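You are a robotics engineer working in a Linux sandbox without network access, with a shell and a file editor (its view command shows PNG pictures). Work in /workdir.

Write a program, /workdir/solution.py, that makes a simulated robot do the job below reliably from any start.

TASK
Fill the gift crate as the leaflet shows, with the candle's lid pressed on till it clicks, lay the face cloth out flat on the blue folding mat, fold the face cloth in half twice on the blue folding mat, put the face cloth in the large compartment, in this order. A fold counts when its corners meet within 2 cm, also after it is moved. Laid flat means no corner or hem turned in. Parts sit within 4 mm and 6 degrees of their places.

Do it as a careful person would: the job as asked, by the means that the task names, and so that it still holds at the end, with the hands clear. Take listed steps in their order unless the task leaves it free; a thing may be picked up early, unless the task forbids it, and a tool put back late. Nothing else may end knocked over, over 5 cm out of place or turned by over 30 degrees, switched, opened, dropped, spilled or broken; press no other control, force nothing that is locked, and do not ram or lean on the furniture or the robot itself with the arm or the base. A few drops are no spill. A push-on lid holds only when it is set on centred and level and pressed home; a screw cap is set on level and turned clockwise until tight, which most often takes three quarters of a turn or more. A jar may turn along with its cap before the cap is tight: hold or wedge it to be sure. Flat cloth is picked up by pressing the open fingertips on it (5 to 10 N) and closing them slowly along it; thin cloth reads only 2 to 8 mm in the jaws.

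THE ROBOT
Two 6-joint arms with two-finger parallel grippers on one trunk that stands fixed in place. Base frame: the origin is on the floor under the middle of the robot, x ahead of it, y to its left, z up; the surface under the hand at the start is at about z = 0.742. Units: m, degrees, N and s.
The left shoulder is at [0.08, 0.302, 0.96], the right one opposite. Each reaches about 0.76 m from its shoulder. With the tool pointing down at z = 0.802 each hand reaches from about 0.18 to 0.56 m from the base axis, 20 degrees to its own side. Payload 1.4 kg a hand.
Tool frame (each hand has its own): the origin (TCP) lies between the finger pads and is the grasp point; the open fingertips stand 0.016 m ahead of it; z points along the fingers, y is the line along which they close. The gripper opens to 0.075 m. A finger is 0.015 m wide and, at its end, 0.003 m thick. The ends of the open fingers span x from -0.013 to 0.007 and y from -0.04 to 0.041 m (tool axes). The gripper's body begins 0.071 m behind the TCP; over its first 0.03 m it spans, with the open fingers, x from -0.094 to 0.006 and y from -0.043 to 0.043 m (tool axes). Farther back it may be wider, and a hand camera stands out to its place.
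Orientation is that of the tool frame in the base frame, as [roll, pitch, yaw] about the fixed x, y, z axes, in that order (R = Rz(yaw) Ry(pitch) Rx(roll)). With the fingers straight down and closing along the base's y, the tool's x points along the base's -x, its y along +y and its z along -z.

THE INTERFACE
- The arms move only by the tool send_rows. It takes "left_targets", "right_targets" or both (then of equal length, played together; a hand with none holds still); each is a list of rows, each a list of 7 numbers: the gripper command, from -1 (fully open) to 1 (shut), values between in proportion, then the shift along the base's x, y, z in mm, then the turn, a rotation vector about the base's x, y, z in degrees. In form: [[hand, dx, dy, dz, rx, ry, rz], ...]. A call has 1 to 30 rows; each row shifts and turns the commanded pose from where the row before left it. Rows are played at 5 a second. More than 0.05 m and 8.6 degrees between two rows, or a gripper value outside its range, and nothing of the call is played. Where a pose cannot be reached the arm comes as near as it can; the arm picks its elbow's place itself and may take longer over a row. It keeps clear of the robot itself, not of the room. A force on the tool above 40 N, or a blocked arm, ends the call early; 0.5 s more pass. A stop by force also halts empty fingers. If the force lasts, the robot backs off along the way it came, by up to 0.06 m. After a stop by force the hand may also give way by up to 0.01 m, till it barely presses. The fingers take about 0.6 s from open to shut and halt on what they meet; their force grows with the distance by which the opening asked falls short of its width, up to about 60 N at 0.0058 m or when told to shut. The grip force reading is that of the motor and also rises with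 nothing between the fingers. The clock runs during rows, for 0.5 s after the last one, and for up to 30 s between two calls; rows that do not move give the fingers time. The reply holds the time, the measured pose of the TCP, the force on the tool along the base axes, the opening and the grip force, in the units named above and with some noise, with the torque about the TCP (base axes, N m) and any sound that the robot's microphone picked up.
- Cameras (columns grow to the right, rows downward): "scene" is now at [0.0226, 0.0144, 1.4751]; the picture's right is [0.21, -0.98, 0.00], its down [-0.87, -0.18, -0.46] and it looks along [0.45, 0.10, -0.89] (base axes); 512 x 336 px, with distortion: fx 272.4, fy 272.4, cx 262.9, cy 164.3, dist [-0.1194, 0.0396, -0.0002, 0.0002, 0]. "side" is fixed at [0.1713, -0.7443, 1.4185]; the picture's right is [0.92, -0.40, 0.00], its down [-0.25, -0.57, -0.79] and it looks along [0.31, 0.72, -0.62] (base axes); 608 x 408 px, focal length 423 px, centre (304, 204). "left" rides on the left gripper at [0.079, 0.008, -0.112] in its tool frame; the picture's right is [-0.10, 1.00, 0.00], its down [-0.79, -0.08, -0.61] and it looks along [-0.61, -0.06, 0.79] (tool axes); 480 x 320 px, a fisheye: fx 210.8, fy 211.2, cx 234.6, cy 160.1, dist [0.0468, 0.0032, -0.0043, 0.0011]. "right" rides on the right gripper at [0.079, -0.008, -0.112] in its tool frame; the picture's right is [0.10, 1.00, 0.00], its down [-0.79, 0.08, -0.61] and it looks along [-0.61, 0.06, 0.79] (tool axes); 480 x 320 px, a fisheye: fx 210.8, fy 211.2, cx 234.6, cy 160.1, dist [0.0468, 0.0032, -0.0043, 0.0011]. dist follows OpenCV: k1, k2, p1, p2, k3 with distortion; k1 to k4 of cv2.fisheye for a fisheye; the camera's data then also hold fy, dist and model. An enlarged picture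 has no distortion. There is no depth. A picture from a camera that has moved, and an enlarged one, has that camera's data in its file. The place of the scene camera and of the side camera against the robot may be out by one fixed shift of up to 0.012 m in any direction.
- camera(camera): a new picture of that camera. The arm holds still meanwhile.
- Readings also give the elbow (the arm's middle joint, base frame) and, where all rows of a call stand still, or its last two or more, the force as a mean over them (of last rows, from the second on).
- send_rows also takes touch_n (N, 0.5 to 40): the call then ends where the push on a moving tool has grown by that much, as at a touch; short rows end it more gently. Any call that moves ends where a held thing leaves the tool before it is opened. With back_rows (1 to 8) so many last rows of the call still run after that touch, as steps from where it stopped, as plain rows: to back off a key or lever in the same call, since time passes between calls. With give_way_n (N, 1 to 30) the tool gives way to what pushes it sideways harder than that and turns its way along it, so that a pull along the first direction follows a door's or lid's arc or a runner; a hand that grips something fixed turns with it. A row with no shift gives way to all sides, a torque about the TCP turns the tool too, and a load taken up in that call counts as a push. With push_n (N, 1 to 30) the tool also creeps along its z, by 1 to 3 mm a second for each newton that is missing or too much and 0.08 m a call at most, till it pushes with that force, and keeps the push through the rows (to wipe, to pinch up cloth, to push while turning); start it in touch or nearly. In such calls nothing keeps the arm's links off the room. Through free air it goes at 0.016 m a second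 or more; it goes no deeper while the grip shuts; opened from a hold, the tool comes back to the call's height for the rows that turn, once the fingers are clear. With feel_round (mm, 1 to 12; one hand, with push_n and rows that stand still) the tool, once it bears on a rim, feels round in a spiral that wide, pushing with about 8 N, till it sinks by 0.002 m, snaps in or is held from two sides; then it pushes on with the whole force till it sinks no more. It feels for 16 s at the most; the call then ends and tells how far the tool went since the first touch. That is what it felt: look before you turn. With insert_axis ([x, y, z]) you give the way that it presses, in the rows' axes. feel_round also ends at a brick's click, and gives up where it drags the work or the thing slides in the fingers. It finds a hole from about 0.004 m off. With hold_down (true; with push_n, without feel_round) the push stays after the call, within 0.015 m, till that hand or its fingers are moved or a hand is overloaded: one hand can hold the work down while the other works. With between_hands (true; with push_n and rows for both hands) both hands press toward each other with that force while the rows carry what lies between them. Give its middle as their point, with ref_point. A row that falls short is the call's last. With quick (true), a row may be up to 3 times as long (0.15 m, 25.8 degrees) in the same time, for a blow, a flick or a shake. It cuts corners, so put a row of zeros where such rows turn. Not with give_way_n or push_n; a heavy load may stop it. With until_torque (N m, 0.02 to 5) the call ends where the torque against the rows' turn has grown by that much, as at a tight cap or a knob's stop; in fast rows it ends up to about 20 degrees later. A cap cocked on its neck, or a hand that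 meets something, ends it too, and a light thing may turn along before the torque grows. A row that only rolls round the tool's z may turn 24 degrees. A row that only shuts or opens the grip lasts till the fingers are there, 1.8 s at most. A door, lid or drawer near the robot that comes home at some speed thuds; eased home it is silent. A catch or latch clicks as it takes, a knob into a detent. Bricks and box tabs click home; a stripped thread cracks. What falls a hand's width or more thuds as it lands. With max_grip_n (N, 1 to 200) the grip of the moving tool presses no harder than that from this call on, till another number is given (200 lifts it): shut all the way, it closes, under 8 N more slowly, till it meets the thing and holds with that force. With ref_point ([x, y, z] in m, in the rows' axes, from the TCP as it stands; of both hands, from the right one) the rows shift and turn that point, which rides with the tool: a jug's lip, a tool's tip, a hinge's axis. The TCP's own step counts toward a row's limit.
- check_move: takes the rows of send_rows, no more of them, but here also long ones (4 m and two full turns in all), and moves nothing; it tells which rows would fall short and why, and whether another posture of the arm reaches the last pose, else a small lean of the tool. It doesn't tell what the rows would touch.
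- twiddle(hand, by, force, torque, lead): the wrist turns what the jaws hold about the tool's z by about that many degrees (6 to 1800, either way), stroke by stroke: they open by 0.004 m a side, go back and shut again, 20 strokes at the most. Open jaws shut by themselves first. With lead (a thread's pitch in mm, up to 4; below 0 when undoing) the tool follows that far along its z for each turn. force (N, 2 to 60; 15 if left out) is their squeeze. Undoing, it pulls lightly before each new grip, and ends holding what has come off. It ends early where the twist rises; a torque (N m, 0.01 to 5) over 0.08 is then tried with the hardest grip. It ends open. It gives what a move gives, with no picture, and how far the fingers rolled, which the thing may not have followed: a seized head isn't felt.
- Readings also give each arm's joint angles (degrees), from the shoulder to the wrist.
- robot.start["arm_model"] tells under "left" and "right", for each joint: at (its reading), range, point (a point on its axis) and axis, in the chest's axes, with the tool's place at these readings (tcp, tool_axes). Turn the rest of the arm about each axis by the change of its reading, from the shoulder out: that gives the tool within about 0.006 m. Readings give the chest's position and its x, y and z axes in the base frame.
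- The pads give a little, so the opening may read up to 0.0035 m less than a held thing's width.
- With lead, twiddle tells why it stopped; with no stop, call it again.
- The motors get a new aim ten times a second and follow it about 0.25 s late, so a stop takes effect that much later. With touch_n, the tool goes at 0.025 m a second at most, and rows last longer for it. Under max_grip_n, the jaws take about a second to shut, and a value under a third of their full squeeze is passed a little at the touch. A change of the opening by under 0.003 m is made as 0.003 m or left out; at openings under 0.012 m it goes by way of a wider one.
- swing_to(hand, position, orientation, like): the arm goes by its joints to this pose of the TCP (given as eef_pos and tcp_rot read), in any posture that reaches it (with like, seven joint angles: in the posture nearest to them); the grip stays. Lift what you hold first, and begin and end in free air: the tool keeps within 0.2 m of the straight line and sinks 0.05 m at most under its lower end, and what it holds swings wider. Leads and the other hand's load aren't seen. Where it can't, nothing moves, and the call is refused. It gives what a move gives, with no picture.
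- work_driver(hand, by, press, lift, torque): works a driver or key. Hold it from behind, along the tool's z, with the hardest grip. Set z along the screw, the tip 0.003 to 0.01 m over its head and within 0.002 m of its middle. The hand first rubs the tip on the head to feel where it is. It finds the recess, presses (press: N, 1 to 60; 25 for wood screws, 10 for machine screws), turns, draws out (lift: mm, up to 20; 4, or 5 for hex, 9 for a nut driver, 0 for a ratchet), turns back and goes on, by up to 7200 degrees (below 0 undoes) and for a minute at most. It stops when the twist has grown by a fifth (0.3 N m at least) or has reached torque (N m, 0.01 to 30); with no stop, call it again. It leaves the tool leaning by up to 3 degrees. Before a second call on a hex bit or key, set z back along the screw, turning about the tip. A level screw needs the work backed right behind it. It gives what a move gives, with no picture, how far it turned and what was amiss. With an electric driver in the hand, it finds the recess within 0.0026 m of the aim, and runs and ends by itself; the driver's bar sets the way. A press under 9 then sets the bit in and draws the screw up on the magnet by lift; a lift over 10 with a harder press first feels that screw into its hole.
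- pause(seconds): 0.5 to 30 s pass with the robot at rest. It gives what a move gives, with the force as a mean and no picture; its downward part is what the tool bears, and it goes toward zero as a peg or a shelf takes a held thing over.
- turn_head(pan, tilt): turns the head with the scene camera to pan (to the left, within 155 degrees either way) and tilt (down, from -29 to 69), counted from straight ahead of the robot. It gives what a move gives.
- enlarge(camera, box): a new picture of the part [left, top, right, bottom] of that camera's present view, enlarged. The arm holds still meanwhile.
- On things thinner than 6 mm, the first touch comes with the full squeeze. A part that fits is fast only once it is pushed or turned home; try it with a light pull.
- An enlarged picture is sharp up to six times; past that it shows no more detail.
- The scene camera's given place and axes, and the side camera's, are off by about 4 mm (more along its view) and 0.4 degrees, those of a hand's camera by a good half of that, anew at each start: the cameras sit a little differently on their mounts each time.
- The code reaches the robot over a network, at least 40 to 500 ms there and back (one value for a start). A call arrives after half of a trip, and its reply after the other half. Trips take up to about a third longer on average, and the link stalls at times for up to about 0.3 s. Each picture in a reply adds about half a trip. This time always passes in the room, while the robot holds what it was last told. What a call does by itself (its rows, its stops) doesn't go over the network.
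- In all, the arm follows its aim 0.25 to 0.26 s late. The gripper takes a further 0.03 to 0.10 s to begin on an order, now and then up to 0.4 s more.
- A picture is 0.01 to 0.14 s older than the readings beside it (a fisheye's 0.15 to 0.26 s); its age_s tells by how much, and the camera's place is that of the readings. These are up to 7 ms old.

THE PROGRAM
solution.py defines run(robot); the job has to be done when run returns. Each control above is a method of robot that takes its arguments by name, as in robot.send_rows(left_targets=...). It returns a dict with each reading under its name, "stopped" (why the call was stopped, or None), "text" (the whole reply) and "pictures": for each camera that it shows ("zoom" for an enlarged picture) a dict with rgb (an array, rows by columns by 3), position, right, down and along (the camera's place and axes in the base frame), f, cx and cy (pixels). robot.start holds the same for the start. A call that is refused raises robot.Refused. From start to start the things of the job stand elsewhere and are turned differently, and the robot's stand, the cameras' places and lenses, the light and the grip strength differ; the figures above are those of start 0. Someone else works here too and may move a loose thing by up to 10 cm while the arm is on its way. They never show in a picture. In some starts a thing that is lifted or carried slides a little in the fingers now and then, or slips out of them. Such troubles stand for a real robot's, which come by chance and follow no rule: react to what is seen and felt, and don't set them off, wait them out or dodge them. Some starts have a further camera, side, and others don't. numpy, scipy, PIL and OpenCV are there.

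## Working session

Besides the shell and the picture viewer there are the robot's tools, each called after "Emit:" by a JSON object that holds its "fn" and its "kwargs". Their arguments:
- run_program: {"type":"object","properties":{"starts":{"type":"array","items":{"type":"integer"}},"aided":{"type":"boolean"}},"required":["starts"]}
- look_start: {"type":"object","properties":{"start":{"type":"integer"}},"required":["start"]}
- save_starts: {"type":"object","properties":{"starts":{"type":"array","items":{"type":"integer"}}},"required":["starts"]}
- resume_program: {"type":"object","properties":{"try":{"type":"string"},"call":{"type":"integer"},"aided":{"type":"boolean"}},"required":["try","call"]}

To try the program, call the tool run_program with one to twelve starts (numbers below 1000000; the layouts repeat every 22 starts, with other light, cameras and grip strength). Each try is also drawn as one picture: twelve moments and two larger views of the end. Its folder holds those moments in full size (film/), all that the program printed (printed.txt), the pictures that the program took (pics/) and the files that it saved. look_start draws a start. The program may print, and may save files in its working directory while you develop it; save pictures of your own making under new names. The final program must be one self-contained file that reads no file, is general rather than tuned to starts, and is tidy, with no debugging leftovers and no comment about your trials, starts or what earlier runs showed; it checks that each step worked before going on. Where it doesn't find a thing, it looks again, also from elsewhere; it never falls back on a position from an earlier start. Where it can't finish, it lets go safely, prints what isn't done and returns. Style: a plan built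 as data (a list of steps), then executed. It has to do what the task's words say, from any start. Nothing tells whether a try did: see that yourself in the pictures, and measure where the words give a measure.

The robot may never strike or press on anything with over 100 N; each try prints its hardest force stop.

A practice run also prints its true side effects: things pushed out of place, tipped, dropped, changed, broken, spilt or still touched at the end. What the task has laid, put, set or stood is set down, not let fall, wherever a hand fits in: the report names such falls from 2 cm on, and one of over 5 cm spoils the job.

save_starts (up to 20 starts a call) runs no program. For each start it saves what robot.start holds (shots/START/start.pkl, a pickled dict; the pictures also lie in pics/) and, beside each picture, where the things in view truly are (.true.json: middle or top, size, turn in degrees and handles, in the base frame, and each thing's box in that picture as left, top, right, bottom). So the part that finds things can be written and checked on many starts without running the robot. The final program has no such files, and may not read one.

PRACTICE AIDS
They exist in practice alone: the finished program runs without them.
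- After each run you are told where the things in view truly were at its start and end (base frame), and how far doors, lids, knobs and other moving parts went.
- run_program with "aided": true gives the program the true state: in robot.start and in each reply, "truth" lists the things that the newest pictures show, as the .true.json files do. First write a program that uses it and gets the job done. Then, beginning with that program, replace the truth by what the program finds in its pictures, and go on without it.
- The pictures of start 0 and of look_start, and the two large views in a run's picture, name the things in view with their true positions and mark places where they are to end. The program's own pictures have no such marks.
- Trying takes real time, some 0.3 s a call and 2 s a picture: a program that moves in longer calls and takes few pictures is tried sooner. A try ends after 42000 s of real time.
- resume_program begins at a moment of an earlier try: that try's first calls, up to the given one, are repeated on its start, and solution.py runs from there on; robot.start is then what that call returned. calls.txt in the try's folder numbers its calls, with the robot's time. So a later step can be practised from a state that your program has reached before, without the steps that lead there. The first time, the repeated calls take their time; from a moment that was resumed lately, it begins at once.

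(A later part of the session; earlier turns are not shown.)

```bash
cd /workdir && cat src/a_geom.py src/b_view.py
```

```text
"""Packs the bath gift crate as its leaflet shows, then spreads, folds and stows the face cloth.

The grid of the folding mat is the common frame: the head camera and both arms are calibrated
against it, and all poses below are in that frame (close to the base frame), in metres.
"""
from dataclasses import dataclass, field

import cv2
import numpy as np
from scipy import ndimage
from scipy.spatial import cKDTree

cv2.setNumThreads(1)

HANDS = ("left", "right")
SIDE = {"left": 1.0, "right": -1.0}
EX, EY, UP = np.eye(3)


class Failed(Exception):
    """A step did not work."""


# ---------------------------------------------------------------- poses

def rotation(vector):
    return cv2.Rodrigues(np.asarray(vector, float))[0]


def rotvec(matrix):
    return cv2.Rodrigues(np.ascontiguousarray(matrix))[0].ravel()


def about(axis, degrees):
    return rotation(np.radians(degrees) * np.asarray(axis, float))


def norm(vector):
    return np.linalg.norm(vector, axis=-1)


def unit(vector):
    vector = np.asarray(vector, float)
    return vector / (norm(vector)[..., None] + 1e-12)


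def wrap(angle, period=360.0):
    return (angle + period / 2) % period - period / 2


def bearing(vector):
    return np.degrees(np.arctan2(vector[1], vector[0]))


def direction(degrees):
    return np.array([np.cos(np.radians(degrees)), np.sin(np.radians(degrees)), 0.0])


def at_height(point, z):
    return np.array([point[0], point[1], z])


def orthonormal(matrix):
    u, _, vt = np.linalg.svd(matrix)
    return u @ vt


def attitude(heading, tilt=0.0, roll=0.0):
    """Tool axes with the fingers down, then tilted toward the heading and rolled about themselves."""
    return about(UP, heading) @ about(EY, -tilt) @ np.diag([-1.0, 1.0, -1.0]) @ about(UP, roll)


class Pose:
    """A rigid placement. pose @ pose chains two of them, pose(points) places points."""

    def __init__(self, p=(0, 0, 0), R=None):
        self.p = np.array(p, float)
        self.R = np.eye(3) if R is None else R

    def __matmul__(self, other):
        return Pose(self.R @ other.p + self.p, self.R @ other.R)

    def __call__(self, points):
        return np.asarray(points, float) @ self.R.T + self.p

    def inv(self):
        return Pose(-self.R.T @ self.p, self.R.T)

    def local(self, points):
        return (np.asarray(points, float) - self.p) @ self.R

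    def shifted(self, offset):
        return Pose(self.p + offset, self.R)

    def raised(self, height):
        return self.shifted(UP * height)

    def at_height(self, z):
        return Pose(at_height(self.p, z), self.R)

    def nudged(self, twist):
        """Moved by a shift and a rotation vector, both in its own axes."""
        return Pose(self(twist[:3]), self.R @ rotation(twist[3:6]))

    def twist_to(self, other):
        return np.r_[self.local(other.p), rotvec(self.R.T @ other.R)]

    def toward(self, other, share):
        return self.nudged(share * self.twist_to(other))

    def angle_to(self, other):
        return np.degrees(norm(rotvec(self.R.T @ other.R)))

    @property
    def yaw(self):
        return bearing(self.R[:, 0])

    @property
    def lean(self):
        return np.degrees(np.arccos(np.clip(self.R[2, 2], -1, 1)))


def level(point, yaw=0.0):
    return Pose(point, about(UP, yaw))


# ---------------------------------------------------------------- arm kinematics

class Chain:
    """Closed-form kinematics of one arm (yaw, three pitches, wrist yaw, roll), from its arm model.

    Joint values are in radians, counted from the posture in which the model was given.
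    """

    def __init__(self, model, chest):
        used = [i for i, axis in enumerate(model["axis"]) if norm(axis) > 0.5]
        self.axes = unit(np.array(model["axis"])[used])
        self.points = np.array(model["point"])[used] + chest
        self.tool = Pose(np.array(model["tcp"]) + chest, orthonormal(np.array(model["tool_axes"]).T))
        self.limits = np.radians(np.array(model["range"])[used] - np.array(model["at"])[used, None])
        self.base = self.points[0]
        self.side = unit(at_height(self.axes[1], 0))
        self.axes[1:4] = self.side
        self.axes[5] = self.tool.R[:, 2] * np.sign(self.axes[5] @ self.tool.R[:, 2])
        self.out = np.cross(self.side, UP)
        roll_axis = self.tool.R[:, 2]
        wrist = self.points[5] + roll_axis * ((self.points[4] - self.points[5]) @ roll_axis)
        wrist -= self.side * ((wrist - self.base) @ self.side)
        self.points[4:] = wrist
        self.wrist = self.tool.local(wrist)
        flat = (self.points[1:5] - self.base) @ (UP + 1j * self.out)
        self.shoulder, self.links = flat[0], np.diff(flat)

    def frames(self, q):
        """The tool's pose, and a point and the direction of each joint's axis."""
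        R, t = np.eye(3), np.zeros(3)
        points, axes = np.empty((6, 3)), np.empty((6, 3))
        for i in range(6):
            points[i], axes[i] = R @ self.points[i] + t, R @ self.axes[i]
            R = R @ rotation(self.axes[i] * q[i])
            t = points[i] - R @ self.points[i]
        return Pose(t, R) @ self.tool, points, axes

    def forward(self, q):
        return self.frames(q)[0]

    def jacobian(self, q):
        pose, points, axes = self.frames(q)
        return np.c_[np.cross(axes, pose.p - points), axes].T

    def inverse(self, pose):
        """Joint values for the pose, and the least margin in degrees to a limit or a straight elbow."""
        wrist = pose(self.wrist) - self.base
        out = unit(at_height(wrist, 0))
        side, plane = np.array([-out[1], out[0], 0.0]), UP + 1j * out
        z, z0 = pose.R[:, 2], self.tool.R[:, 2]
        pitch = np.angle((z @ plane) / (z0 @ (UP + 1j * self.out)))
        span = wrist @ plane - self.shoulder - self.links[2] * np.exp(1j * pitch)
        upper, fore = np.abs(self.links[:2])
        cosine = (abs(span) ** 2 - upper ** 2 - fore ** 2) / (2 * upper * fore)
        bend = np.arccos(np.clip(cosine, -1, 1))
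        lift = np.angle(span) - np.angle(upper + fore * np.exp(1j * bend))
        q = np.zeros(6)
        q[0] = np.arctan2(out @ self.side, out @ self.out) * self.axes[0, 2]
        q[1] = lift - np.angle(self.links[0])
        q[2] = lift + bend - np.angle(self.links[1]) - q[1]
        q[3] = pitch - q[1] - q[2]
        sense = np.sign(np.cross(self.axes[4], z0) @ self.side)
        q[4] = sense * (np.arcsin(np.clip(z @ side, -1, 1)) - np.arcsin(z0 @ self.side))
        R = rotation(self.axes[0] * q[0]) @ rotation(self.side * pitch) @ rotation(self.axes[4] * q[4])
        rest = (R @ self.tool.R).T @ pose.R
        q[5] = np.arctan2(rest[1, 0], rest[0, 0]) * np.sign(self.axes[5] @ z0)
        margin = min((q - self.limits[:, 0]).min(), (self.limits[:, 1] - q).min(),
                     (bend - np.radians(8)) / 2 - 10 * max(cosine - 1, 0))
        return q, np.degrees(margin)


# ---------------------------------------------------------------- pictures

TABLE_Z = 0.740
MAT_Z = 0.742
MAT_HALF = np.array([0.165, 0.170])
GRID_PITCH = 0.05
TABLE_GREEN = np.array([0.83, 1.0, 0.87])

# hue and its tolerance in degrees, least and greatest saturation, least brightness
COLOURS = {
    "mat": (214, 14, 0.30, 0.80, 0.15),
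    "table": (130, 45, 0.06, 0.33, 0.22),
    "cloth": (341, 14, 0.17, 0.75, 0.18),
}


def square(size):
    return np.ones((size, size), np.uint8)


def grow(mask, size):
    return cv2.dilate(mask.astype(np.uint8), square(size)) > 0


def shrink(mask, size):
    return cv2.erode(mask.astype(np.uint8), square(size)) > 0


def largest_blob(mask):
    count, labels, stats, _ = cv2.connectedComponentsWithStats(mask.astype(np.uint8))
    return labels == 1 + np.argmax(stats[1:, 4]) if count > 1 else mask > 0


def pixels_of(mask):
    return np.argwhere(mask)[:, ::-1].astype(float)


def thin_out(rows, count):
    return rows[np.random.default_rng(0).permutation(len(rows))[:count]]


class View:
    """A picture with its lens and the pose of its camera (x right, y down, z ahead)."""

    def __init__(self, picture, gains=1.0):
        self.rgb = picture["rgb"].astype(np.float32) / 255
        self.size = np.array(self.rgb.shape[1::-1])
        self.focal = np.array([picture["f"], picture.get("fy", picture["f"])])
        self.centre = np.array([picture["cx"], picture["cy"]]) - 0.5
        self.lens, self.dist = picture.get("model"), picture.get("dist")
        self.reported = Pose(picture["position"],
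                             orthonormal(np.c_[picture["right"], picture["down"], picture["along"]]))
        self.pose = self.reported
        self.tint(gains)

    def tint(self, gains):
        self.rgb = self.rgb * np.float32(gains)
        self.smooth = cv2.GaussianBlur(self.rgb, (0, 0), 0.9)
        self.hsv = cv2.cvtColor(self.smooth, cv2.COLOR_RGB2HSV)

    def _stretch(self, r):
        k, s = self.dist, r * r
        if self.lens == "fisheye":
            return 1 + s * (k[0] + s * (k[1] + s * (k[2] + s * k[3])))
        return 1 + s * (k[0] + s * k[1]) if self.lens == "radial" else np.ones_like(r)

    def image_of(self, local):
        """Pixels of points given in the camera's axes."""
        across = norm(local[..., :2])[..., None] + 1e-12
        ahead = local[..., 2:]
        r = np.arctan2(across, ahead) if self.lens == "fisheye" else across / np.maximum(ahead, 1e-3)
        return local[..., :2] / across * r * self._stretch(r) * self.focal + self.centre

    def project(self, points):
        return self.image_of(self.pose.local(points))

    def local_rays(self, pixels):
        flat = (np.asarray(pixels, float) - self.centre) / self.focal
        seen = r = norm(flat)[..., None] + 1e-12
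        for _ in range(8 if self.lens else 0):
            r = seen / self._stretch(r)
        angle = r if self.lens == "fisheye" else np.arctan(r)
        return np.concatenate([flat / seen * np.sin(angle), np.cos(angle)], -1)

    def on_plane(self, pixels, z):
        return meet_plane(self.pose, self.local_rays(pixels), z)

    def contains(self, pixels, border=0):
        return ((pixels >= border) & (pixels <= self.size - 1 - border)).all(-1)

    def lookup(self, image, pixels):
        """The nearest pixel's value, and zero outside the picture."""
        at = np.clip(np.rint(pixels), 0, self.size - 1).astype(int)
        return image[at[..., 1], at[..., 0]] * self.contains(pixels)

    def white_balance(self, table_points):
        """Gains that turn the commonest colour at these points into the table's green."""
        pixels = self.project(table_points)
        at = np.rint(pixels[self.contains(pixels)]).astype(int)
        colours = self.smooth[at[:, 1], at[:, 0]]
        logs = np.log(TABLE_GREEN / colours[colours.min(1) > 0.2])
        logs -= logs.mean(1, keepdims=True)
        alike = max(cKDTree(logs).query_ball_point(logs, 0.03), key=len)
        return np.exp(np.median(logs[alike], 0))

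    def mask(self, colour):
        hue, tolerance, least, most, darkest = COLOURS[colour]
        h, s, v = cv2.split(self.hsv)
        return (np.abs(wrap(h - hue)) < tolerance) & (s > least) & (s <= most) & (v > darkest)


def meet_plane(camera, local_rays, z):
    rays = local_rays @ camera.R.T
    return camera.p + rays * ((z - camera.p[2]) / np.minimum(rays[..., 2:], -0.03))


def solve(residuals, scale, start=None, spread=1.0, rounds=8, usual=0.0):
    """Least squares that discounts residuals beyond `spread`; a parameter `scale` off `usual` costs one unit."""
    scale = np.asarray(scale, float)
    eye = np.eye(len(scale))
    x = np.zeros(len(scale)) if start is None else (start - usual) / scale
    for _ in range(rounds):
        now = residuals(usual + x * scale)
        slope = np.stack([residuals(usual + (x + 1e-5 * e) * scale) - now for e in eye], 1) / 1e-5
        weighted = slope.T / (1 + (now / spread) ** 2) * (np.abs(slope).max(1) < 1e4)
        step = np.linalg.solve(weighted @ slope + eye, -weighted @ now - x)
        x = x + step
        if np.abs(step).max() < 2e-3:
            break
    return usual + x * scale


# ---------------------------------------------------------------- the mat

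def mat_features(view):
    """Pixels on the mat's grid lines, just inside its border, and on the table just outside it."""
    region = largest_blob(grow(shrink(grow(view.mask("mat"), 9), 17), 9))
    outside = shrink(view.mask("table"), 5) & grow(region, 25)
    down, right = np.gradient(cv2.GaussianBlur(view.rgb[..., 0], (0, 0), 1.3))
    mixed, across = np.gradient(right)
    along = np.gradient(down, axis=0)
    curve = (across + along) / 2 - np.hypot((across - along) / 2, mixed)
    ridge = (curve < -0.009) & shrink(region, 5)
    angle = 0.5 * np.arctan2(2 * mixed[ridge], (across - along)[ridge]) + np.pi / 2
    normal = np.c_[np.cos(angle), np.sin(angle)]
    step = -normal * ((np.c_[right[ridge], down[ridge]] * normal).sum(1) / curve[ridge])[:, None]
    lines = (pixels_of(ridge) + step)[np.abs(step).max(1) < 0.55]
    return lines, pixels_of(region & ~shrink(region, 17)), pixels_of(outside)


def locate_camera(view, mat, shift=0.01, turn=5.0):
    """The camera's pose from its picture of the mat, or None; view.pose is off by about shift and turn."""
    lines, inside, outside = (view.local_rays(thin_out(pixels, count))
                              for pixels, count in zip(mat_features(view), (900, 150, 150)))
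    if len(lines) < 250:
        return None
    guess, scale = mat.inv() @ view.pose, np.repeat([shift, np.radians(turn)], 3)

    def landing(twist, rays):
        camera = guess.nudged(twist)
        points = meet_plane(camera, rays, 0.0)
        return points[:, :2], view.focal[0] / norm(points - camera.p)

    def off_grid(twist, rays):
        points, pixels_per_metre = landing(twist, rays)
        off = points - np.clip(np.rint(points / GRID_PITCH), -3, 3) * GRID_PITCH
        return np.where(np.abs(off[:, 0]) < np.abs(off[:, 1]), off[:, 0], off[:, 1]) * pixels_per_metre

    def off_border(twist):
        points, pixels_per_metre = landing(twist, np.r_[inside, outside])
        beyond = (np.abs(points) - MAT_HALF).max(1) * pixels_per_metre
        return np.r_[np.maximum(beyond[:len(inside)], 0), np.minimum(beyond[len(inside):], 0)]

    def off_both(twist):
        return np.r_[off_grid(twist, lines[:250]), off_border(twist)]

    best, least = None, np.inf
    for freedom in (0.1, 0.01, 0.5):
        twist = solve(off_border, scale * freedom, spread=6.0)
        twist = solve(off_both, scale * 0.2, twist, spread=3.0)
        twist = solve(lambda x: off_grid(x, lines), scale * 3, twist, spread=0.4)
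        misfit = np.minimum(np.abs(off_both(twist)), 2).mean()
        if np.median(np.abs(off_grid(twist, lines))) < 0.25 and misfit < least - 0.01:
            best, least = twist, misfit
        if least < 0.25:
            break
    return None if best is None or np.abs(best / scale).max() > 3.5 else mat @ guess.nudged(best)


def rough_mat(view):
    """Where the mat lies by the outline of its blue, or None."""
    pixels = pixels_of(view.mask("mat"))
    points = view.on_plane(pixels, MAT_Z)
    near = np.zeros(view.rgb.shape[:2], bool)
    near[tuple(pixels[(points[:, 0] < 0.85) & (np.abs(points[:, 1]) < 0.7)].T[::-1].astype(int))] = True
    region = largest_blob(grow(shrink(grow(near, 5), 17), 13))
    if region.sum() < 1500:
        return None
    centre, size, yaw = cv2.minAreaRect(view.on_plane(pixels_of(region), MAT_Z)[:, :2].astype(np.float32))
    return level(at_height(centre, MAT_Z), wrap(yaw, 90)) if 0.29 < min(size) and max(size) < 0.38 else None
```

```bash
cd /workdir && cat src/d_rig.py dev/rig.py dev/show.py dev/meas.py
```

```text
# ---------------------------------------------------------------- the robot

FULL_OPENING = 0.075


def read_pose(reply, hand):
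    roll, pitch, yaw = reply[hand + "_tcp_rot"]
    return Pose(reply[hand + "_eef_pos"], about(UP, yaw) @ about(EY, pitch) @ about(EX, roll))


class Arm:
    """One arm: its readings, its standing command, and the map from readings to true poses.

    The map has zero errors of the joints, sag of the pitch joints under the hand's weight,
    a shift of the arm's base, and the seat of the hand camera.
    """

    PRIOR = np.r_[np.radians([0.7, 0.7, 0.7, 4, 1.5, 4]), 0.01, 0.01, 0.06,
                  [0.015] * 3, [0.004] * 3, np.radians([0.3] * 3)]
    USUAL = np.r_[np.zeros(8), 0.09, np.zeros(9)]

    def __init__(self, hand, start):
        self.hand = hand
        self.chain = Chain(start["arm_model"][hand], np.array(start["chest position"]))
        self.update(start)
        self.command = self.reading
        self.width = FULL_OPENING
        self.lens = View(start["pictures"][hand])
        self.nominal_mount = self.reading.inv() @ self.lens.reported
        self.errors = self.USUAL.copy()
        self.sightings = []

    def update(self, reply):
        self.reading = read_pose(reply, self.hand)
        self.opening = reply[self.hand + "_opening"]
        self.force = np.array(reply.get(self.hand + "_mean force", reply[self.hand + "_wrist_force"]))

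    def _bend(self, q, errors):
        pose, points, axes = self.chain.frames(q)
        levers = np.cross(axes[1:4], pose((-0.04, 0, -0.13)) - points[1:4]) @ -UP
        return errors[:6] + np.r_[0, errors[6:9] * (levers - (0.35, 0.25, 0.07)), 0, 0]

    def _true(self, q, errors):
        return self.chain.forward(q + self._bend(q, errors)).shifted(errors[9:12])

    def true_pose(self, reading):
        return self._true(self.chain.inverse(reading)[0], self.errors)

    def joints_for(self, pose):
        """Motor angles that bring the tool truly to the pose, and the margin left in degrees."""
        q, margin = self.chain.inverse(pose.shifted(-self.errors[9:12]))
        q = q - self._bend(q - self.errors[:6], self.errors)
        limits = self.chain.limits
        return q, min(margin, np.degrees(min((q - limits[:, 0]).min(), (limits[:, 1] - q).min())))

    @property
    def pose(self):
        return self.true_pose(self.reading)

    @property
    def aim(self):
        return self.true_pose(self.command)

    @property
    def mount(self):
        return self.nominal_mount.nudged(self.errors[12:])

    def learn(self, reading, camera):
        """Refits the map with one more true camera pose."""
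        self.sightings.append((self.chain.inverse(reading)[0], camera))
        noise = np.repeat([0.0006, np.radians(0.15)], 3)

        def misfit(errors):
            back = self.nominal_mount.nudged(errors[12:]).inv()
            return np.concatenate([self._true(q, errors).twist_to(seen @ back) / noise for q, seen in self.sightings])

        self.errors = solve(misfit, self.PRIOR, self.errors, spread=6.0, rounds=3, usual=self.USUAL)


class Rig:
    """Moves the arms to true poses and takes pictures with known camera poses."""

    def __init__(self, robot):
        self.robot = robot
        self.arms = {hand: Arm(hand, robot.start) for hand in HANDS}
        self.head = View(robot.start["pictures"]["scene"])
        self.head_seat = Pose()
        self.reply = robot.start
        self.gains = dict.fromkeys(("scene",) + HANDS, 1.0)

    def call(self, control, **arguments):
        reply = getattr(self.robot, control)(**arguments)
        if "left_eef_pos" in reply:
            self.reply = reply
            for arm in self.arms.values():
                arm.update(reply)
        return reply

    def turn_head(self, pan, tilt):
        self.call("turn_head", pan=float(pan), tilt=float(tilt))
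        self.head = self.look("scene")
        return self.head

    def balance(self, camera, view, table_points):
        gains = view.white_balance(table_points)
        view.tint(gains)
        self.gains[camera] = self.gains[camera] * gains

    def place_camera(self, camera, view):
        if camera == "scene":
            view.pose = view.reported @ self.head_seat
        else:
            arm = self.arms[camera]
            view.reading = view.reported @ arm.nominal_mount.inv()
            view.pose = arm.true_pose(view.reading) @ arm.mount
        return view

    def look(self, camera, at=None, margin=0.0):
        """A picture of the camera's whole view, or an enlarged one of the points `at` with a margin."""
        if at is None:
            return self.place_camera(camera, View(self.call("camera", camera=camera)["pictures"][camera], self.gains[camera]))
        if camera == "scene":
            lens = self.place_camera(camera, self.head)
        else:
            lens = self.arms[camera].lens
            lens.pose = self.arms[camera].pose @ self.arms[camera].mount
        at = np.atleast_2d(at)
        pixels, pad = lens.project(at), (margin * lens.focal[0] / norm(at - lens.pose.p))[:, None]
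        low = np.clip((pixels - pad).min(0), 0, lens.size - 30)
        high = np.clip((pixels + pad).max(0), low + 30, lens.size)
        reply = self.call("enlarge", camera=camera, box=[int(x) for x in (*low, *high)])
        return self.place_camera(camera, View(reply["pictures"]["zoom"], self.gains[camera]))

    def play(self, commands, rest=0, **options):
        """Sends each hand through a list of motor poses, and then lets it stand for `rest` rows."""
        rows = {}
        for hand, poses in commands.items():
            arm = self.arms[hand]
            grip = float(np.clip(1 - 2 * arm.width / FULL_OPENING, -1, 1))
            rows[hand] = [[grip, *((b.p - a.p) * 1000).tolist(), *np.degrees(rotvec(b.R @ a.R.T)).tolist()]
                          for a, b in zip([arm.command] + poses, poses)] + [[grip] + [0.0] * 6] * rest
        count = max(len(r) for r in rows.values())
        for first in range(0, count, 30):
            reply = self.call("send_rows", **{hand + "_targets": r[first:first + 30] for hand, r in rows.items()},
                              **options)
            if reply["stopped"] or "out of reach" in reply["text"]:
                for hand in commands:
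                    self.arms[hand].command = self.arms[hand].reading
                return reply["stopped"] or "out of reach"
        for hand, poses in commands.items():
            if poses:
                self.arms[hand].command = poses[-1]
        return None

    def move(self, paths, speed=0.22, rest=0, **options):
        """Moves the hands together through their lists of true poses; returns why it stopped early, if it did."""
        paths = {hand: [self.arms[hand].aim] + (path if isinstance(path, list) else [path])
                 for hand, path in paths.items()}
        commands = {hand: [] for hand in paths}
        for leg in range(1, max(len(path) for path in paths.values())):
            ends = {hand: (path[min(leg - 1, len(path) - 1)], path[min(leg, len(path) - 1)])
                    for hand, path in paths.items()}
            count = int(np.ceil(max(max(norm(b.p - a.p) / (0.2 * speed), a.angle_to(b) / 7.8, 0.1)
                                    for a, b in ends.values())))
            for hand, (a, b) in ends.items():
                arm = self.arms[hand]
                commands[hand] += [arm.chain.forward(arm.joints_for(a.toward(b, i / count))[0])
                                   for i in range(1, count + 1)]
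        return self.play(commands, rest, **options)

    def grip(self, widths, rows=1, **options):
        for hand, width in widths.items():
            self.arms[hand].width = width
        return self.play({hand: [] for hand in widths}, rows, **options)
"""dev helpers: load src as one module, record calls, replay them"""
import os
for k in('OMP_NUM_THREADS','OPENBLAS_NUM_THREADS'): os.environ[k]='1'
import glob,sys,types,pickle,time,traceback,numpy as np,cv2
np.set_printoptions(precision=4,suppress=True,linewidth=200)
def load(src='/workdir/src'):
    m=types.ModuleType('sol'); sys.modules['sol']=m
    for f in sorted(glob.glob(src+'/*.py')): exec(compile(open(f).read(),f,'exec'),m.__dict__)
    return m
def pack(r):
    r=dict(r); r['pictures']={k:{**p,'rgb':cv2.imencode('.png',p['rgb'],[cv2.IMWRITE_PNG_COMPRESSION,1])[1]} for k,p in r['pictures'].items()}; return r
def unpack(r):
    r=dict(r); r['pictures']={k:{**p,'rgb':cv2.imdecode(p['rgb'],1)} for k,p in r['pictures'].items()}; return r
class Rec:
    def __init__(s,robot):
        s.r=robot; s.start=robot.start; s.Refused=robot.Refused; s.n=0; s.clock=s.start.get('clock',0); s.truth={}
        s.f=open('calls.pkl','wb'); s.t=open('log.txt','w'); s.t0=time.time(); s._save('start',{},s.start)
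    def _save(s,name,k,r):
        for t in r.get('truth',[]): s.truth[t['name']]=t
        pickle.dump((name,k,pack(r)),s.f); s.f.flush()
    def log(s,*a): print(f'[{s.n} {s.clock:.0f}s]',*a,file=s.t,flush=True)
    def __getattr__(s,name):
        if name.startswith('__'): raise AttributeError(name)
        def f(**k):
            r=getattr(s.r,name)(**k); s.n+=1; s.clock=r.get('clock',s.clock); s._save(name,k,r)
            extra=[l for l in r['text'].split('\n') if not l.startswith(('left_','right_','clock','chest','head','left joints','right joints','taken','stops so far','stopped in')) and 'times; it' not in l]
            if r['stopped'] or extra: s.log('  !',name,r['stopped'],extra)
            return r
        return f
def calls(d):
    f=open(d+'/calls.pkl','rb'); o=[]
    while True:
        try: o.append(pickle.load(f))
        except Exception: return o
def guarded(fn):
    def run(robot):
        rec=Rec(robot)
        try: fn(rec)
        except Exception: rec.log(traceback.format_exc()); print('EXC',traceback.format_exc()[-200:])
        rec.log('END wall %.0f cpu %.0f'%(time.time()-rec.t0,time.process_time()))
    return run
# show.py rundir out cols scale calls(e.g. 5-20,33)
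import sys; sys.path.insert(0,'/workdir/dev')
from rig import *
def sheet(ims,out,cols,w=512,h=340):
    M=np.zeros((h*((len(ims)+cols-1)//cols),w*cols,3),np.uint8)
    for k,(n,im) in enumerate(ims):
        s=min(w/im.shape[1],h/im.shape[0]); im=cv2.resize(im,(int(im.shape[1]*s),int(im.shape[0]*s)),interpolation=cv2.INTER_AREA if s<1 else cv2.INTER_CUBIC)
        cv2.putText(im,str(n),(3,14),0,.5,(255,255,255),3);cv2.putText(im,str(n),(3,14),0,.5,(255,0,0),1)
        M[k//cols*h:k//cols*h+im.shape[0],k%cols*w:k%cols*w+im.shape[1]]=im
    cv2.imwrite(out,M[...,::-1])
if __name__=='__main__':
    cols=int(sys.argv[1]); sc=float(sys.argv[2]); ims=[]
    for a in sys.argv[3:]:
        d,sel=a.split(':'); C=calls('/workdir/runs/'+d.replace('_','_start'))
        for part in sel.split(','):
            x=[int(v) for v in part.split('-')]
            for i in range(x[0],min(x[-1]+1,len(C))):
                for k,p in unpack(C[i][2])['pictures'].items(): ims.append((f'{d} #{i}',p['rgb']))
    sheet(ims,'/workdir/view/a.png',cols,int(512*sc),int(340*sc)); print(len(ims))
import sys; sys.path.insert(0,'dev')
from exp1 import *
C=calls('runs/005_start3'); mat=level([.43,.115,.742])
st=unpack(C[0][2]); a=Arm('right',st)
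pic=lambda i:View(list(unpack(C[i][2])['pictures'].values())[0])
z=pic(4); seat=z.reported.inv()@locate_camera(z,mat,.015,1.5)
def hv(i):
    v=pic(i); v.reading=v.reported@a.nominal_mount.inv(); v.pose=a.true_pose(v.reading)@a.mount; return v
def sv(i):
    v=pic(i); v.pose=v.reported@seat; return v
for i in(6,8,10,12):
    v=hv(i); a.learn(v.reading,locate_camera(v,mat))
def rect(v,O,U,V,ur,vr,s,step=10):
    u,w=np.meshgrid(np.arange(ur[0]*s,ur[1]*s)/s,np.arange(vr[0]*s,vr[1]*s)/s)
    px=v.project(O+u[...,None]*U/1000+w[...,None]*V/1000).astype(np.float32)
    im=(np.clip(cv2.remap(v.rgb,px[...,0],px[...,1],cv2.INTER_CUBIC),0,1)*255).astype(np.uint8)
    for x in range(ur[0],ur[1]):
        if x%step==0:
            cv2.putText(im,str(x),(int((x-ur[0])*s)-8,10),0,.35,(255,0,0))
            for y in range(vr[0],vr[1]):
                if y%step==0: cv2.drawMarker(im,(int((x-ur[0])*s),int((y-vr[0])*s)),(255,0,0),0,5); cv2.putText(im,str(y),(0,int((y-vr[0])*s)+3),0,.35,(255,0,0))
    return im
def save(rows,f='view/a.png'):
    R=[]
    for r in rows:
        h=max(i.shape[0] for i in r); R.append(np.hstack([np.pad(i,((0,h-i.shape[0]),(0,4),(0,0))) for i in r]))
    w=max(i.shape[1] for i in R); cv2.imwrite(f,np.vstack([np.pad(i,((0,4),(0,w-i.shape[1]),(0,0))) for i in R])[...,::-1])
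if __name__=='__main__':
    T=a.true_pose(read_pose(C[33][2],'right')); i1=rect(sv(34),T([0,-.02*np.sign(-T.R[2,1]),0]),T.R[:,2],T.R[:,0],(-170,30),(-110,120),2.6,20)
    T=a.true_pose(read_pose(C[35][2],'right')); i2=rect(sv(36),T([-.005,0,0]),T.R[:,2],T.R[:,1],(-110,30),(-60,60),5)
    I=level([.632,-.236,.766],-86); i3=rect(hv(22),I.p,I.R[:,0],I.R[:,1],(-105,105),(-35,35),6)
    Cc=np.array([.43,-.18,.78]); i4=rect(hv(25),Cc,EX,EY,(45,90),(75,112),11,5);i5=rect(hv(26),Cc,EX,EY,(45,90),(-112,-75),11,5)
    save([[i1,i2],[i3],[i4,i5]]); print(a.errors,hv(25).pose.p-Cc)
```

```bash
cd /workdir && cat dev/exp2.py; cat dev/exp1.py
```

```text
from rig import *
S=load(); globals().update({k:v for k,v in S.__dict__.items() if not k.startswith('__')})
def park(h): return Pose([.26,.50*SIDE[h],.95],attitude(0,10))
def setup(rec,survey=True):
    g=Rig(rec); log=rec.log; T=rec.truth
    g.move({h:park(h) for h in HANDS})
    v=g.turn_head(0,54)
    zone=np.array([[x,y,TABLE_Z] for x in np.arange(.3,.8,.02) for y in np.arange(-.55,.55,.02)])
    g.balance('scene',v,zone); free=zone[v.lookup(shrink(v.mask('table'),5),v.project(zone))]
    m=rough_mat(v)
    z=g.look('scene',m([[a*.18,b*.19,0] for a in(-1,1) for b in(-1,1)]))
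    cam=locate_camera(z,m,.015,1.5)
    mat=level(T['blue folding mat']['top']); g.head_seat=z.reported.inv()@mat@m.inv()@cam
    if survey:
        for y in(.38,0,-.38): g.look('scene',mat([[.12,y+.2,0],[.12,y-.2,0],[.36,y,0.03],[-.15,y,0]]))
        for n in T:
            if n.split()[-1] in('bottle','stick','jar','candle','lid'): g.look('scene',T[n]['centre'],.06)
            if n.split()[-1] in('insert','divider'): g.look('scene',T[n]['centre'],.11)
        g.look('scene',mat([[a*.15,-.295+b*.12,0.02] for a in(-1,1) for b in(-1,1)]))
    for i,(dx,dy,up,hd,tilt) in enumerate(((-.02,.16,.14,40,10),(.06,.16,.08,0,25),(.11,.16,.10,35,35),(0,.15,.08,95,15),(-.09,.15,.07,40,25))):
        P={}
        for h in HANDS:
            P[h]=Pose(mat([dx,dy*SIDE[h],up]),attitude(-hd*SIDE[h],tilt))
            P[h].p[2]=max(P[h].p[2],.86)
            for _ in range(20):
                if g.arms[h].joints_for(P[h])[1]<3: P[h]=P[h].shifted(-.01*EX)
        g.move(P,rest=2)
        for h in HANDS:
            a=g.arms[h]; v=g.look(h)
            if i==0: g.balance(h,v,free)
            c=locate_camera(v,mat)
            if c is None: log('no fix',h); continue
            log(h,'innov',(v.pose@a.mount.inv()).twist_to(c@a.mount.inv())*np.repeat([1000,57.3],3)); a.learn(v.reading,c)
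            if i==0: g.look(h,a.pose([[0,.045,.02],[0,-.045,.02],[0,.045,-.02],[0,-.045,-.02]]),.005)
    return g,mat
TIP=np.array([.004,0,.0145])
def tipdown(a,p,heading,tilt0=20,zs=(-.005,.05)):
    rad=bearing(p-a.chain.base); best=None
    for hd in heading+np.array([0,10,20,30,40,50,60])*np.sign(wrap(rad-heading)):
      for tilt in range(tilt0,46 if p[2]<.8 else 75,5):
        R=attitude(hd,tilt); P=Pose(p-R@TIP,R)
        if min(a.joints_for(P.raised(z))[1] for z in zs)>2: return P
    raise Failed('reach %s'%p)
def pinch(g,rec,targets,width=.04,force=8):
    for h in targets: g.arms[h].width=width
    g.move({h:[P.raised(.06),P.raised(.02)] for h,P in targets.items()})
    g.move({h:P.raised(0) for h,P in targets.items()},speed=.06,rest=2)
    for _ in range(3):
        need={h:force-g.arms[h].force[2] for h in targets}
        if max(abs(x) for x in need.values())<2.5: break
        g.move({h:g.arms[h].aim.raised(-np.clip(need[h]/2200,-.003,.004)) for h in targets},rest=2)
    for h in targets: a=g.arms[h]; rec.log(h,'pressed',((a.pose.p-targets[h].p)*1000).round(1),a.force)
    rows=[[float(x),0,0,.01*(-1)**i,0,0,0] for i,x in enumerate(np.r_[np.linspace(1-2*width/.075,1,7)[1:],1,1])]
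    g.call('send_rows',**{h+'_targets':rows for h in targets})
    for h in targets: a=g.arms[h]; a.width=0; rec.log(h,'shut',a.opening,a.force)
    h=list(targets)[0]; g.look(h,g.arms[h].pose(TIP),.06)
def side(rec,P,hw=70):
    v=View(rec.start['pictures']['side']); u=v.project(np.array(P,float)); u=np.clip(u,[hw,hw*.67],v.size-[hw,hw*.67])
    rec.enlarge(camera='side',box=[int(x) for x in(u[0]-hw,u[1]-hw*.67,u[0]+hw,u[1]+hw*.67)])
VAR={2:(.04,.015),6:(.04,.03),15:(.03,.01),20:(.03,.02),18:(.05,.02),4:(.025,.018),12:(.04,.008),7:(.04,.022)}
@guarded
def run(rec):
    W,IN=VAR[int(os.getcwd().split('start')[-1])%22]
    g,mat=setup(rec); log=rec.log; L,R=g.arms['left'],g.arms['right']; x,y=mat.p[:2]; A=g.arms
    def see(tag,P=None,m=.2):
        P=mat.p if P is None else P
        g.look('scene',P,m); t=rec.truth['face cloth']; log('CLOTH',tag,((np.array(t['own_corners'])-mat.p)*1000).round().astype(int).tolist(),t['top_z'],t['lies_open'],L.opening,R.opening); return np.array(t['own_corners'])
    def clear(hs=HANDS,w=.03):
        g.grip({h:w for h in hs}); g.move({h:A[h].aim.raised(.03) for h in hs},speed=.1); g.move({h:[A[h].aim.raised(.05),Pose([.36,y+.3*SIDE[h],.90],attitude(-45*SIDE[h],15))] for h in hs})
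    c=see('start',rec.truth['face cloth']['centre'],.16); cen=np.array(rec.truth['face cloth']['centre'])
    g.move({'right':park('right')})
    d=unit(at_height(cen-c[2],0)); P=tipdown(L,at_height(c[2]+IN*1.4*d,MAT_Z),wrap(bearing(d)+90+30,180)-30)
    pinch(g,rec,{'left':P},W)
    Q=tipdown(L,mat([-.02,.0,.03]),-30); Q2=tipdown(L,mat([.04,-.13,.012]),-30)
    g.move({'left':[P.raised(.025),Q,Q2]},speed=.15); clear(['left']); c=see('dragged')
    cen=np.array(rec.truth['face cloth']['centre'])
    def edge(cl,cr,cen):
        e=unit(at_height(cl-cr,0)); n=np.cross(UP,e); n*=np.sign(n@(cen-cr))
        return {'left':tipdown(L,at_height(cl-.015*e+IN*n,MAT_Z),bearing(-e),25),'right':tipdown(R,at_height(cr+.015*e+IN*n,MAT_Z),bearing(e),25)}
    pinch(g,rec,edge(c[3],c[2],cen),W)
    both=lambda dx,z,w:{h:tipdown(A[h],mat([dx,SIDE[h]*w/2,z]),-SIDE[h]*90,25,(0,)) for h in HANDS}
    def path(pts,**k):
        Q=[both(*p) for p in pts]; return g.move({h:[q[h] for q in Q] for h in HANDS},**k)
    g.move({h:A[h].aim.raised(.05) for h in HANDS})
    path([(-.10,.29,.225)],rest=2);see('hang',[x-.1,y,.88]); log(L.force,R.force)
    path([(-.15,.28,.225),(-.13,.22,.225),(-.02,.09,.225),(.07,.025,.225),(.10,.008,.225)],speed=.13); see('laid'); clear(); c=see('flat')
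    cen=c.mean(0)
    E=edge(c[3],c[2],cen); pinch(g,rec,E,W)
    F=edge(c[0],c[1],cen)
    arc=lambda a,b,H:[a.toward(b,s).raised(z*H) for s,z in((.04,.3),(.2,.75),(.5,1),(.8,.65),(.97,.25))]+[b.raised(.012)]
    g.move({h:arc(E[h],F[h],.10) for h in HANDS},speed=.12); see('over'); g.look('left'); clear(); c=see('fold1')
    a,b=(c[1]+c[2])/2,(c[0]+c[3])/2; e=unit(at_height(b-a,0)); n=np.cross(e,UP)
    P=tipdown(L,at_height(b+.063*n-IN*e,MAT_Z),bearing(n)); Q=tipdown(L,at_height(a+.063*n+IN*e,MAT_Z+.006),bearing(n))
    pinch(g,rec,{'left':P},W); g.move({'left':arc(P,Q,.10)},speed=.12); see('over2'); g.look('left'); clear(['left']); c=see('fold2')
    P=tipdown(R,at_height(c.mean(0)+.06*n+(IN+.003)*e,MAT_Z),bearing(n))
    pinch(g,rec,{'right':P},W+.01)
    t=lambda dy,z:tipdown(R,mat([-.035,-.295+dy,z]),0)
    g.move({'right':[P.shifted([0,.02,.06]),P.shifted([0,.04,.19]),t(.06,.19)]},speed=.12); see('carry',mat([0,-.25,.05]))
    g.move({'right':[t(.055,.12),t(0,.05),t(-.045,.022)]},speed=.1); g.look('right'); g.grip({'right':.03}); g.move({'right':[R.aim.raised(.1),park('right')]}); see('end',mat([0,-.295,0]),.15)
from rig import *
S=load(); globals().update({k:v for k,v in S.__dict__.items() if not k.startswith('__')})
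def park(h): return Pose([.22,.55*SIDE[h],.98],attitude(45*SIDE[h],10))
def setup(rec,hands=HANDS):
    g=Rig(rec); log=rec.log
    g.move({h:park(h) for h in HANDS})
    v=g.turn_head(0,54); m=rough_mat(v)
    z=g.look('scene',m([[a*.18,b*.19,0] for a in(-1,1) for b in(-1,1)]))
    cam=locate_camera(z,m,.015,1.5)
    seen=z.reported@cam.inv()@m
    mat=level(at_height(z.on_plane(z.project(seen.p),MAT_Z),MAT_Z),seen.yaw)
    g.head_seat=z.reported.inv()@mat@m.inv()@cam
    log('mat',mat.p,mat.yaw,rec.truth['blue folding mat']['top'])
    tm=level(rec.truth['blue folding mat']['top']); g.head_seat=z.reported.inv()@tm@m.inv()@cam; mat=tm
    for h in hands:
        a=g.arms[h]; s=SIDE[h]; b=bearing(mat.p-a.chain.base); d=direction(b)
        for back,up,tilt,turn in((.08,.15,15,0),(.06,.13,15,45),(.06,.13,15,-45),(-.03,.16,40,0)):
            P=Pose(mat.p-back*d+up*UP,attitude(b,tilt,turn))
            while a.joints_for(P)[1]<3: P=P.shifted(-.01*d)
            g.move({h:P},rest=1); v=g.look(h); c=locate_camera(v,mat)
            if c is None: log('no fix'); continue
            log(h,'innov',(v.pose@a.mount.inv()).twist_to(c@a.mount.inv())*np.repeat([1000,57.3],3)); a.learn(v.reading,c)
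        if len(hands)>1: g.move({h:park(h)})
    return g,mat
def side(rec,P,hw=70):
    v=View(rec.start['pictures']['side']); u=v.project(np.array(P,float)); u=np.clip(u,[hw,hw*.67],v.size-[hw,hw*.67])
    rec.enlarge(camera='side',box=[int(x) for x in(u[0]-hw,u[1]-hw*.67,u[0]+hw,u[1]+hw*.67)])
def geometry(rec):
    g,mat=setup(rec,['right']); a=g.arms['right']; log=rec.log; T=rec.truth; h='right'
    def st(tag):
        q=a.chain.inverse(a.reading)[0]; qc=a.chain.inverse(a.command)[0]
        log(tag,'q',np.degrees(q).round(2),'cmd-q',np.degrees(qc-q).round(2),'p',a.pose.p,'F',a.force,g.reply[h+'_wrist_torque'],a.opening)
    tips=lambda:a.pose([[0,.045,.02],[0,-.045,.02],[0,.045,-.02],[0,-.045,-.02]])
    g.look(h,tips(),.005)
    ins=np.array(T['cork insert']['centre']); cr=np.array(T['gift crate']['centre'])
    g.look('scene',ins,.11)
    for dx,dy in((.1,.08),(.1,-.08),(-.1,.08),(-.1,-.08)): g.look('scene',cr+[dx,dy,0],.075)
    g.look('scene',T['crate divider']['centre'],.11)
    g.move({h:Pose(ins+[-.045,0,.10],attitude(0,25))},rest=1); g.look(h); g.look(h,[ins+[0,.1,0],ins-[0,.1,0]],.03)
    g.move({h:Pose(cr+[.11,0,.08],attitude(0,5))},rest=1); g.look(h)
    for s in(1,-1): g.look(h,cr+[.065,.093*s,0],.03)
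    P=Pose([.40,-.0,.95],attitude(90,80,90)); log(a.joints_for(P)[1])
    g.move({h:[Pose([.42,-.1,.95],attitude(40,30)),P]},rest=1); g.look('scene',P([0,0,-.04]),.085);g.grip({h:0}); g.look('scene',P([0,0,-.04]),.085)
    P=Pose([.40,-.0,.95],attitude(90,80,-55)); log(a.joints_for(P)[1])
    g.move({h:P},rest=1); g.look('scene',P([0,0,-.04]),.085)
    P=Pose([.40,-.0,.95],attitude(90,80,35)); a.width=.04
    g.move({h:P},rest=1); g.look('scene',P([0,0,-.04]),.085)
    P=Pose([.40,-.0,.95],attitude(90,80,-35))
    g.move({h:P},rest=1); g.look('scene',P([0,0,-.04]),.085)
    a.width=0
    P=Pose(mat.p+[-.03,-.08,.06],attitude(45,15)); g.move({h:[P.raised(.05),P]}); st('arrive'); g.look(h,tips(),.005)
    for i in range(3): g.call('pause',seconds=.5); st('pause')
    q0=a.chain.inverse(a.command)[0]
    for d in(.5,1,1.3,1.5,1.7,1.4,1.1,.8,.5,.2,-.1,-.4,-.6,0,.3,.6,1):
        g.play({h:[a.chain.forward(q0+np.radians(d))]}); st('step %.1f'%d)
    for tilt in(0,35):
        P=Pose(mat.p+[-.05,-.1,.016],attitude(45,tilt)); g.move({h:P.raised(.04)})
        for d in(12,6,2,-2,-6,-10,-15,-20,-10,0,10):
            g.move({h:P.raised(d/1000)},speed=.06,rest=2); st('tilt %d z %d'%(tilt,d))
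    g.move({h:P.raised(.02)},rest=2);st('pre'); keep=a.command
    log(g.move({h:P.raised(-.02)},speed=.05,touch_n=4)); st('touch')
    g.play({h:[]},3); st('still'); g.move({h:P.raised(.02)},rest=2); st('back')
    g.move({h:P.raised(.003)},rest=2); st('near')
    log(g.play({h:[]},10,push_n=10)); st('push');g.play({h:[]},3); st('still'); g.move({h:P.raised(.02)},rest=2); st('back')
def pinch(g,rec,targets,width=.04,press=.007):
    for h in targets: g.arms[h].width=width
    g.move({h:[P.raised(.10),P.raised(.02)] for h,P in targets.items()})
    g.move({h:P.raised(-press) for h,P in targets.items()},speed=.06,rest=2)
    for h in targets: a=g.arms[h]; rec.log(h,'pressed',(a.pose.p-targets[h].p)*1000,a.force); g.look(h)
    rows=[[float(x),0,0,0,0,0,0] for x in np.linspace(1-2*width/.075,1,6)[1:]]
    g.call('send_rows',**{h+'_targets':rows for h in targets})
    for h in targets: a=g.arms[h]; a.width=0; rec.log(h,'shut',a.opening,a.force); g.look(h)
def tipdown(a,p,heading,tilt0=10):
    for tilt in range(tilt0,55,5):
        R=attitude(heading,tilt); tip=np.array([.007 if tilt>3 else -.003,0,.016]); P=Pose(p-R@tip,R)
        if min(a.joints_for(P.raised(z))[1] for z in(-.01,.1))>3: return P
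    raise Failed('reach')
def cloth(rec):
    g,mat=setup(rec); log=rec.log; L,R=g.arms['left'],g.arms['right']
    def see(P=None,m=.25):
        P=mat.p if P is None else P
        g.look('scene',P,m); side(rec,P,110); t=rec.truth['face cloth']; log('cloth',t['own_corners'],t['top_z'],t['lies_open'],L.opening,R.opening); return np.array(t['own_corners'])
    c=see(rec.truth['face cloth']['centre'],.16)
    cen=np.array(rec.truth['face cloth']['centre'])
    p=c[3]+.02*unit(cen-c[3]); P=tipdown(L,at_height(p,TABLE_Z),0)
    pinch(g,rec,{'left':P})
    Q=Pose(mat.p+[-.02,.12,.06],attitude(-20,20)); g.move({'left':[P.raised(.04),Q]},speed=.15); c=see(); g.look('left')
    cen=np.array(rec.truth['face cloth']['centre'])
    p=c[2]+.02*unit(cen-c[2]); P=tipdown(R,at_height(p,MAT_Z),45)
    pinch(g,rec,{'right':P})
    x,y=mat.p[:2]
    both=lambda x,z,w,t=25:{h:Pose([x,y+SIDE[h]*w/2,z],attitude(-SIDE[h]*35,t)) for h in HANDS}
    g.move({h:g.arms[h].aim.raised(.15) for h in HANDS}); see()
    g.move(both(x-.02,1.05,.2,40));see([x,y,.9]); 
    for w in(.23,.25):
        g.move(both(x-.02,1.05,w,40),rest=2);see([x,y,.9]); log(L.force,R.force)
    g.move(both(x+.08,1.03,.24,50));see([x,y,.9]); 
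    g.move(both(x-.02,.86,.24,30),speed=.12);see(); 
    g.move(both(x-.13,.765,.24,20),speed=.12);see(); 
    g.grip({h:.04 for h in HANDS}); g.move({h:[g.arms[h].aim.raised(.12),park(h)] for h in HANDS}); see(m=.18)
@guarded
def run(rec):
    (geometry if abs(rec.truth['cork insert']['centre'][0]-.632)<.001 else cloth)(rec)
```

```bash
cd /workdir && python3 dev/show.py 4 .9 006_2:35-100 && cat runs/006_start2/log.txt | cut -c1-220
```

```text
18
[18 13s] left innov [-0.0837 -3.172   2.1787  0.8494  3.191   0.1561]
[20 13s] right innov [ 3.2736  4.2741 -0.5134 -0.6107 -2.0985  1.792 ]
[23 17s] left innov [-2.8665 -0.8663  0.9648  0.0869  0.0663  0.1935]
[24 17s] right innov [ 1.2764  1.1263 -0.3007  0.0194  0.0794 -0.1809]
[26 20s] left innov [ 0.7007 -0.5033 -0.0534 -0.2761  0.1524 -0.1842]
[27 20s] right innov [ 0.0423 -1.005  -0.4507  0.2638 -0.1314 -0.002 ]
[29 24s] left innov [ 1.6054 -2.0012  1.1279  0.213  -0.1524 -0.3316]
[30 24s] right innov [ 1.9155  0.379   0.2391 -0.1273  0.0049  0.497 ]
[32 28s] left innov [ 0.4884  2.0475  0.0831 -0.1888 -0.0685 -0.1463]
[33 28s] right innov [ 0.1217 -2.2196 -0.2487  0.063   0.0408  0.0906]
[34 28s] CLOTH start [[-69, 380, 6], [-153, 324, 1], [-126, 169, 3], [-5, 363, 2]] 0.799 0.33 0.075 0.075
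[38 37s] left pressed [-3.3 -1.  -1.3] [-1.6  -0.65  8.23]
[39 41s] left shut 0.0031 [-0.97  0.33  6.79]
[45 50s] CLOTH dragged [[-44, 206, 1], [-111, 26, 4], [68, -160, 3], [134, 94, 5]] 0.772 0.73 0.0302 0.075
[50 60s] left pressed [-2.3  1.   1.7] [0.81 0.93 9.04]
[50 60s] right pressed [0.3 0.3 1.8] [-1.92 -1.04  8.23]
[51 64s] left shut 0.0039 [-0.59  0.62  7.03]
[51 64s] right shut 0.0039 [-1.35 -0.63  6.63]
[55 68s] CLOTH hang [[-86, 142, 52], [-92, -118, 65], [-92, -126, 275], [-92, 114, 275]] 1.043 0.18 0.0039 0.0036
[55 68s] [ 1.24 -0.49  0.84] [ 0.22  0.15 -1.17]
[57 73s] CLOTH laid [[-132, 144, 3], [-121, -132, 4], [110, -127, 2], [113, 114, 3]] 0.778 0.89 0.0039 0.0036
[61 79s] CLOTH flat [[-132, 144, 3], [-121, -132, 4], [130, -138, 4], [139, 124, 4]] 0.765 0.94 0.03 0.0297
[65 86s] left pressed [-1.9 -0.2  2.4] [2.48 0.62 7.47]
[65 86s] right pressed [ 1.4 -0.9  2.3] [-0.31 -1.22  5.87]
[66 94s] left shut 0.0042 [1.45 0.4  7.12]
[66 94s] right shut 0.0039 [-3.05 -1.24  4.74]
[69 99s] CLOTH over [[-125, 148, 1], [-108, -128, 4], [-107, -124, 15], [-113, 134, 10]] 0.771 0.41 0.0042 0.0039
[74 105s] CLOTH fold1 [[-122, 147, 3], [-109, -129, 3], [-153, -129, 7], [-172, 142, 7]] 0.762 0.57 0.0302 0.03
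[78 112s] left pressed [-3.2 -0.3  3.4] [-2.66  0.85  7.55]
[79 120s] left shut 0.0062 [ 0.42 -0.61  4.29]
[82 124s] CLOTH over2 [[-134, 10, 18], [-114, -115, 3], [-159, -114, 7], [-140, -109, 43]] 0.785 0.31 0.0053 0.03
[87 131s] CLOTH fold2 [[-133, 11, 16], [-114, -115, 3], [-158, -114, 7], [-139, -142, 3]] 0.781 0.34 0.0302 0.03
[91 138s] right pressed [-3.3 -1.5 10. ] [-3.72 -2.19 10.34]
[92 141s] right shut 0.0112 [-2.14 -0.54  8.26]
[95 146s] CLOTH carry [[-92, -207, 139], [-73, -256, 153], [-112, -278, 173], [-91, -292, 147]] 0.956 0.19 0.0302 0.0109
[100 154s] CLOTH end [[-93, -268, 22], [-75, -327, 7], [-118, -369, 9], [-94, -389, 8]] 0.791 0.28 0.0302 0.03
[100 154s] END wall 1487 cpu 3
```

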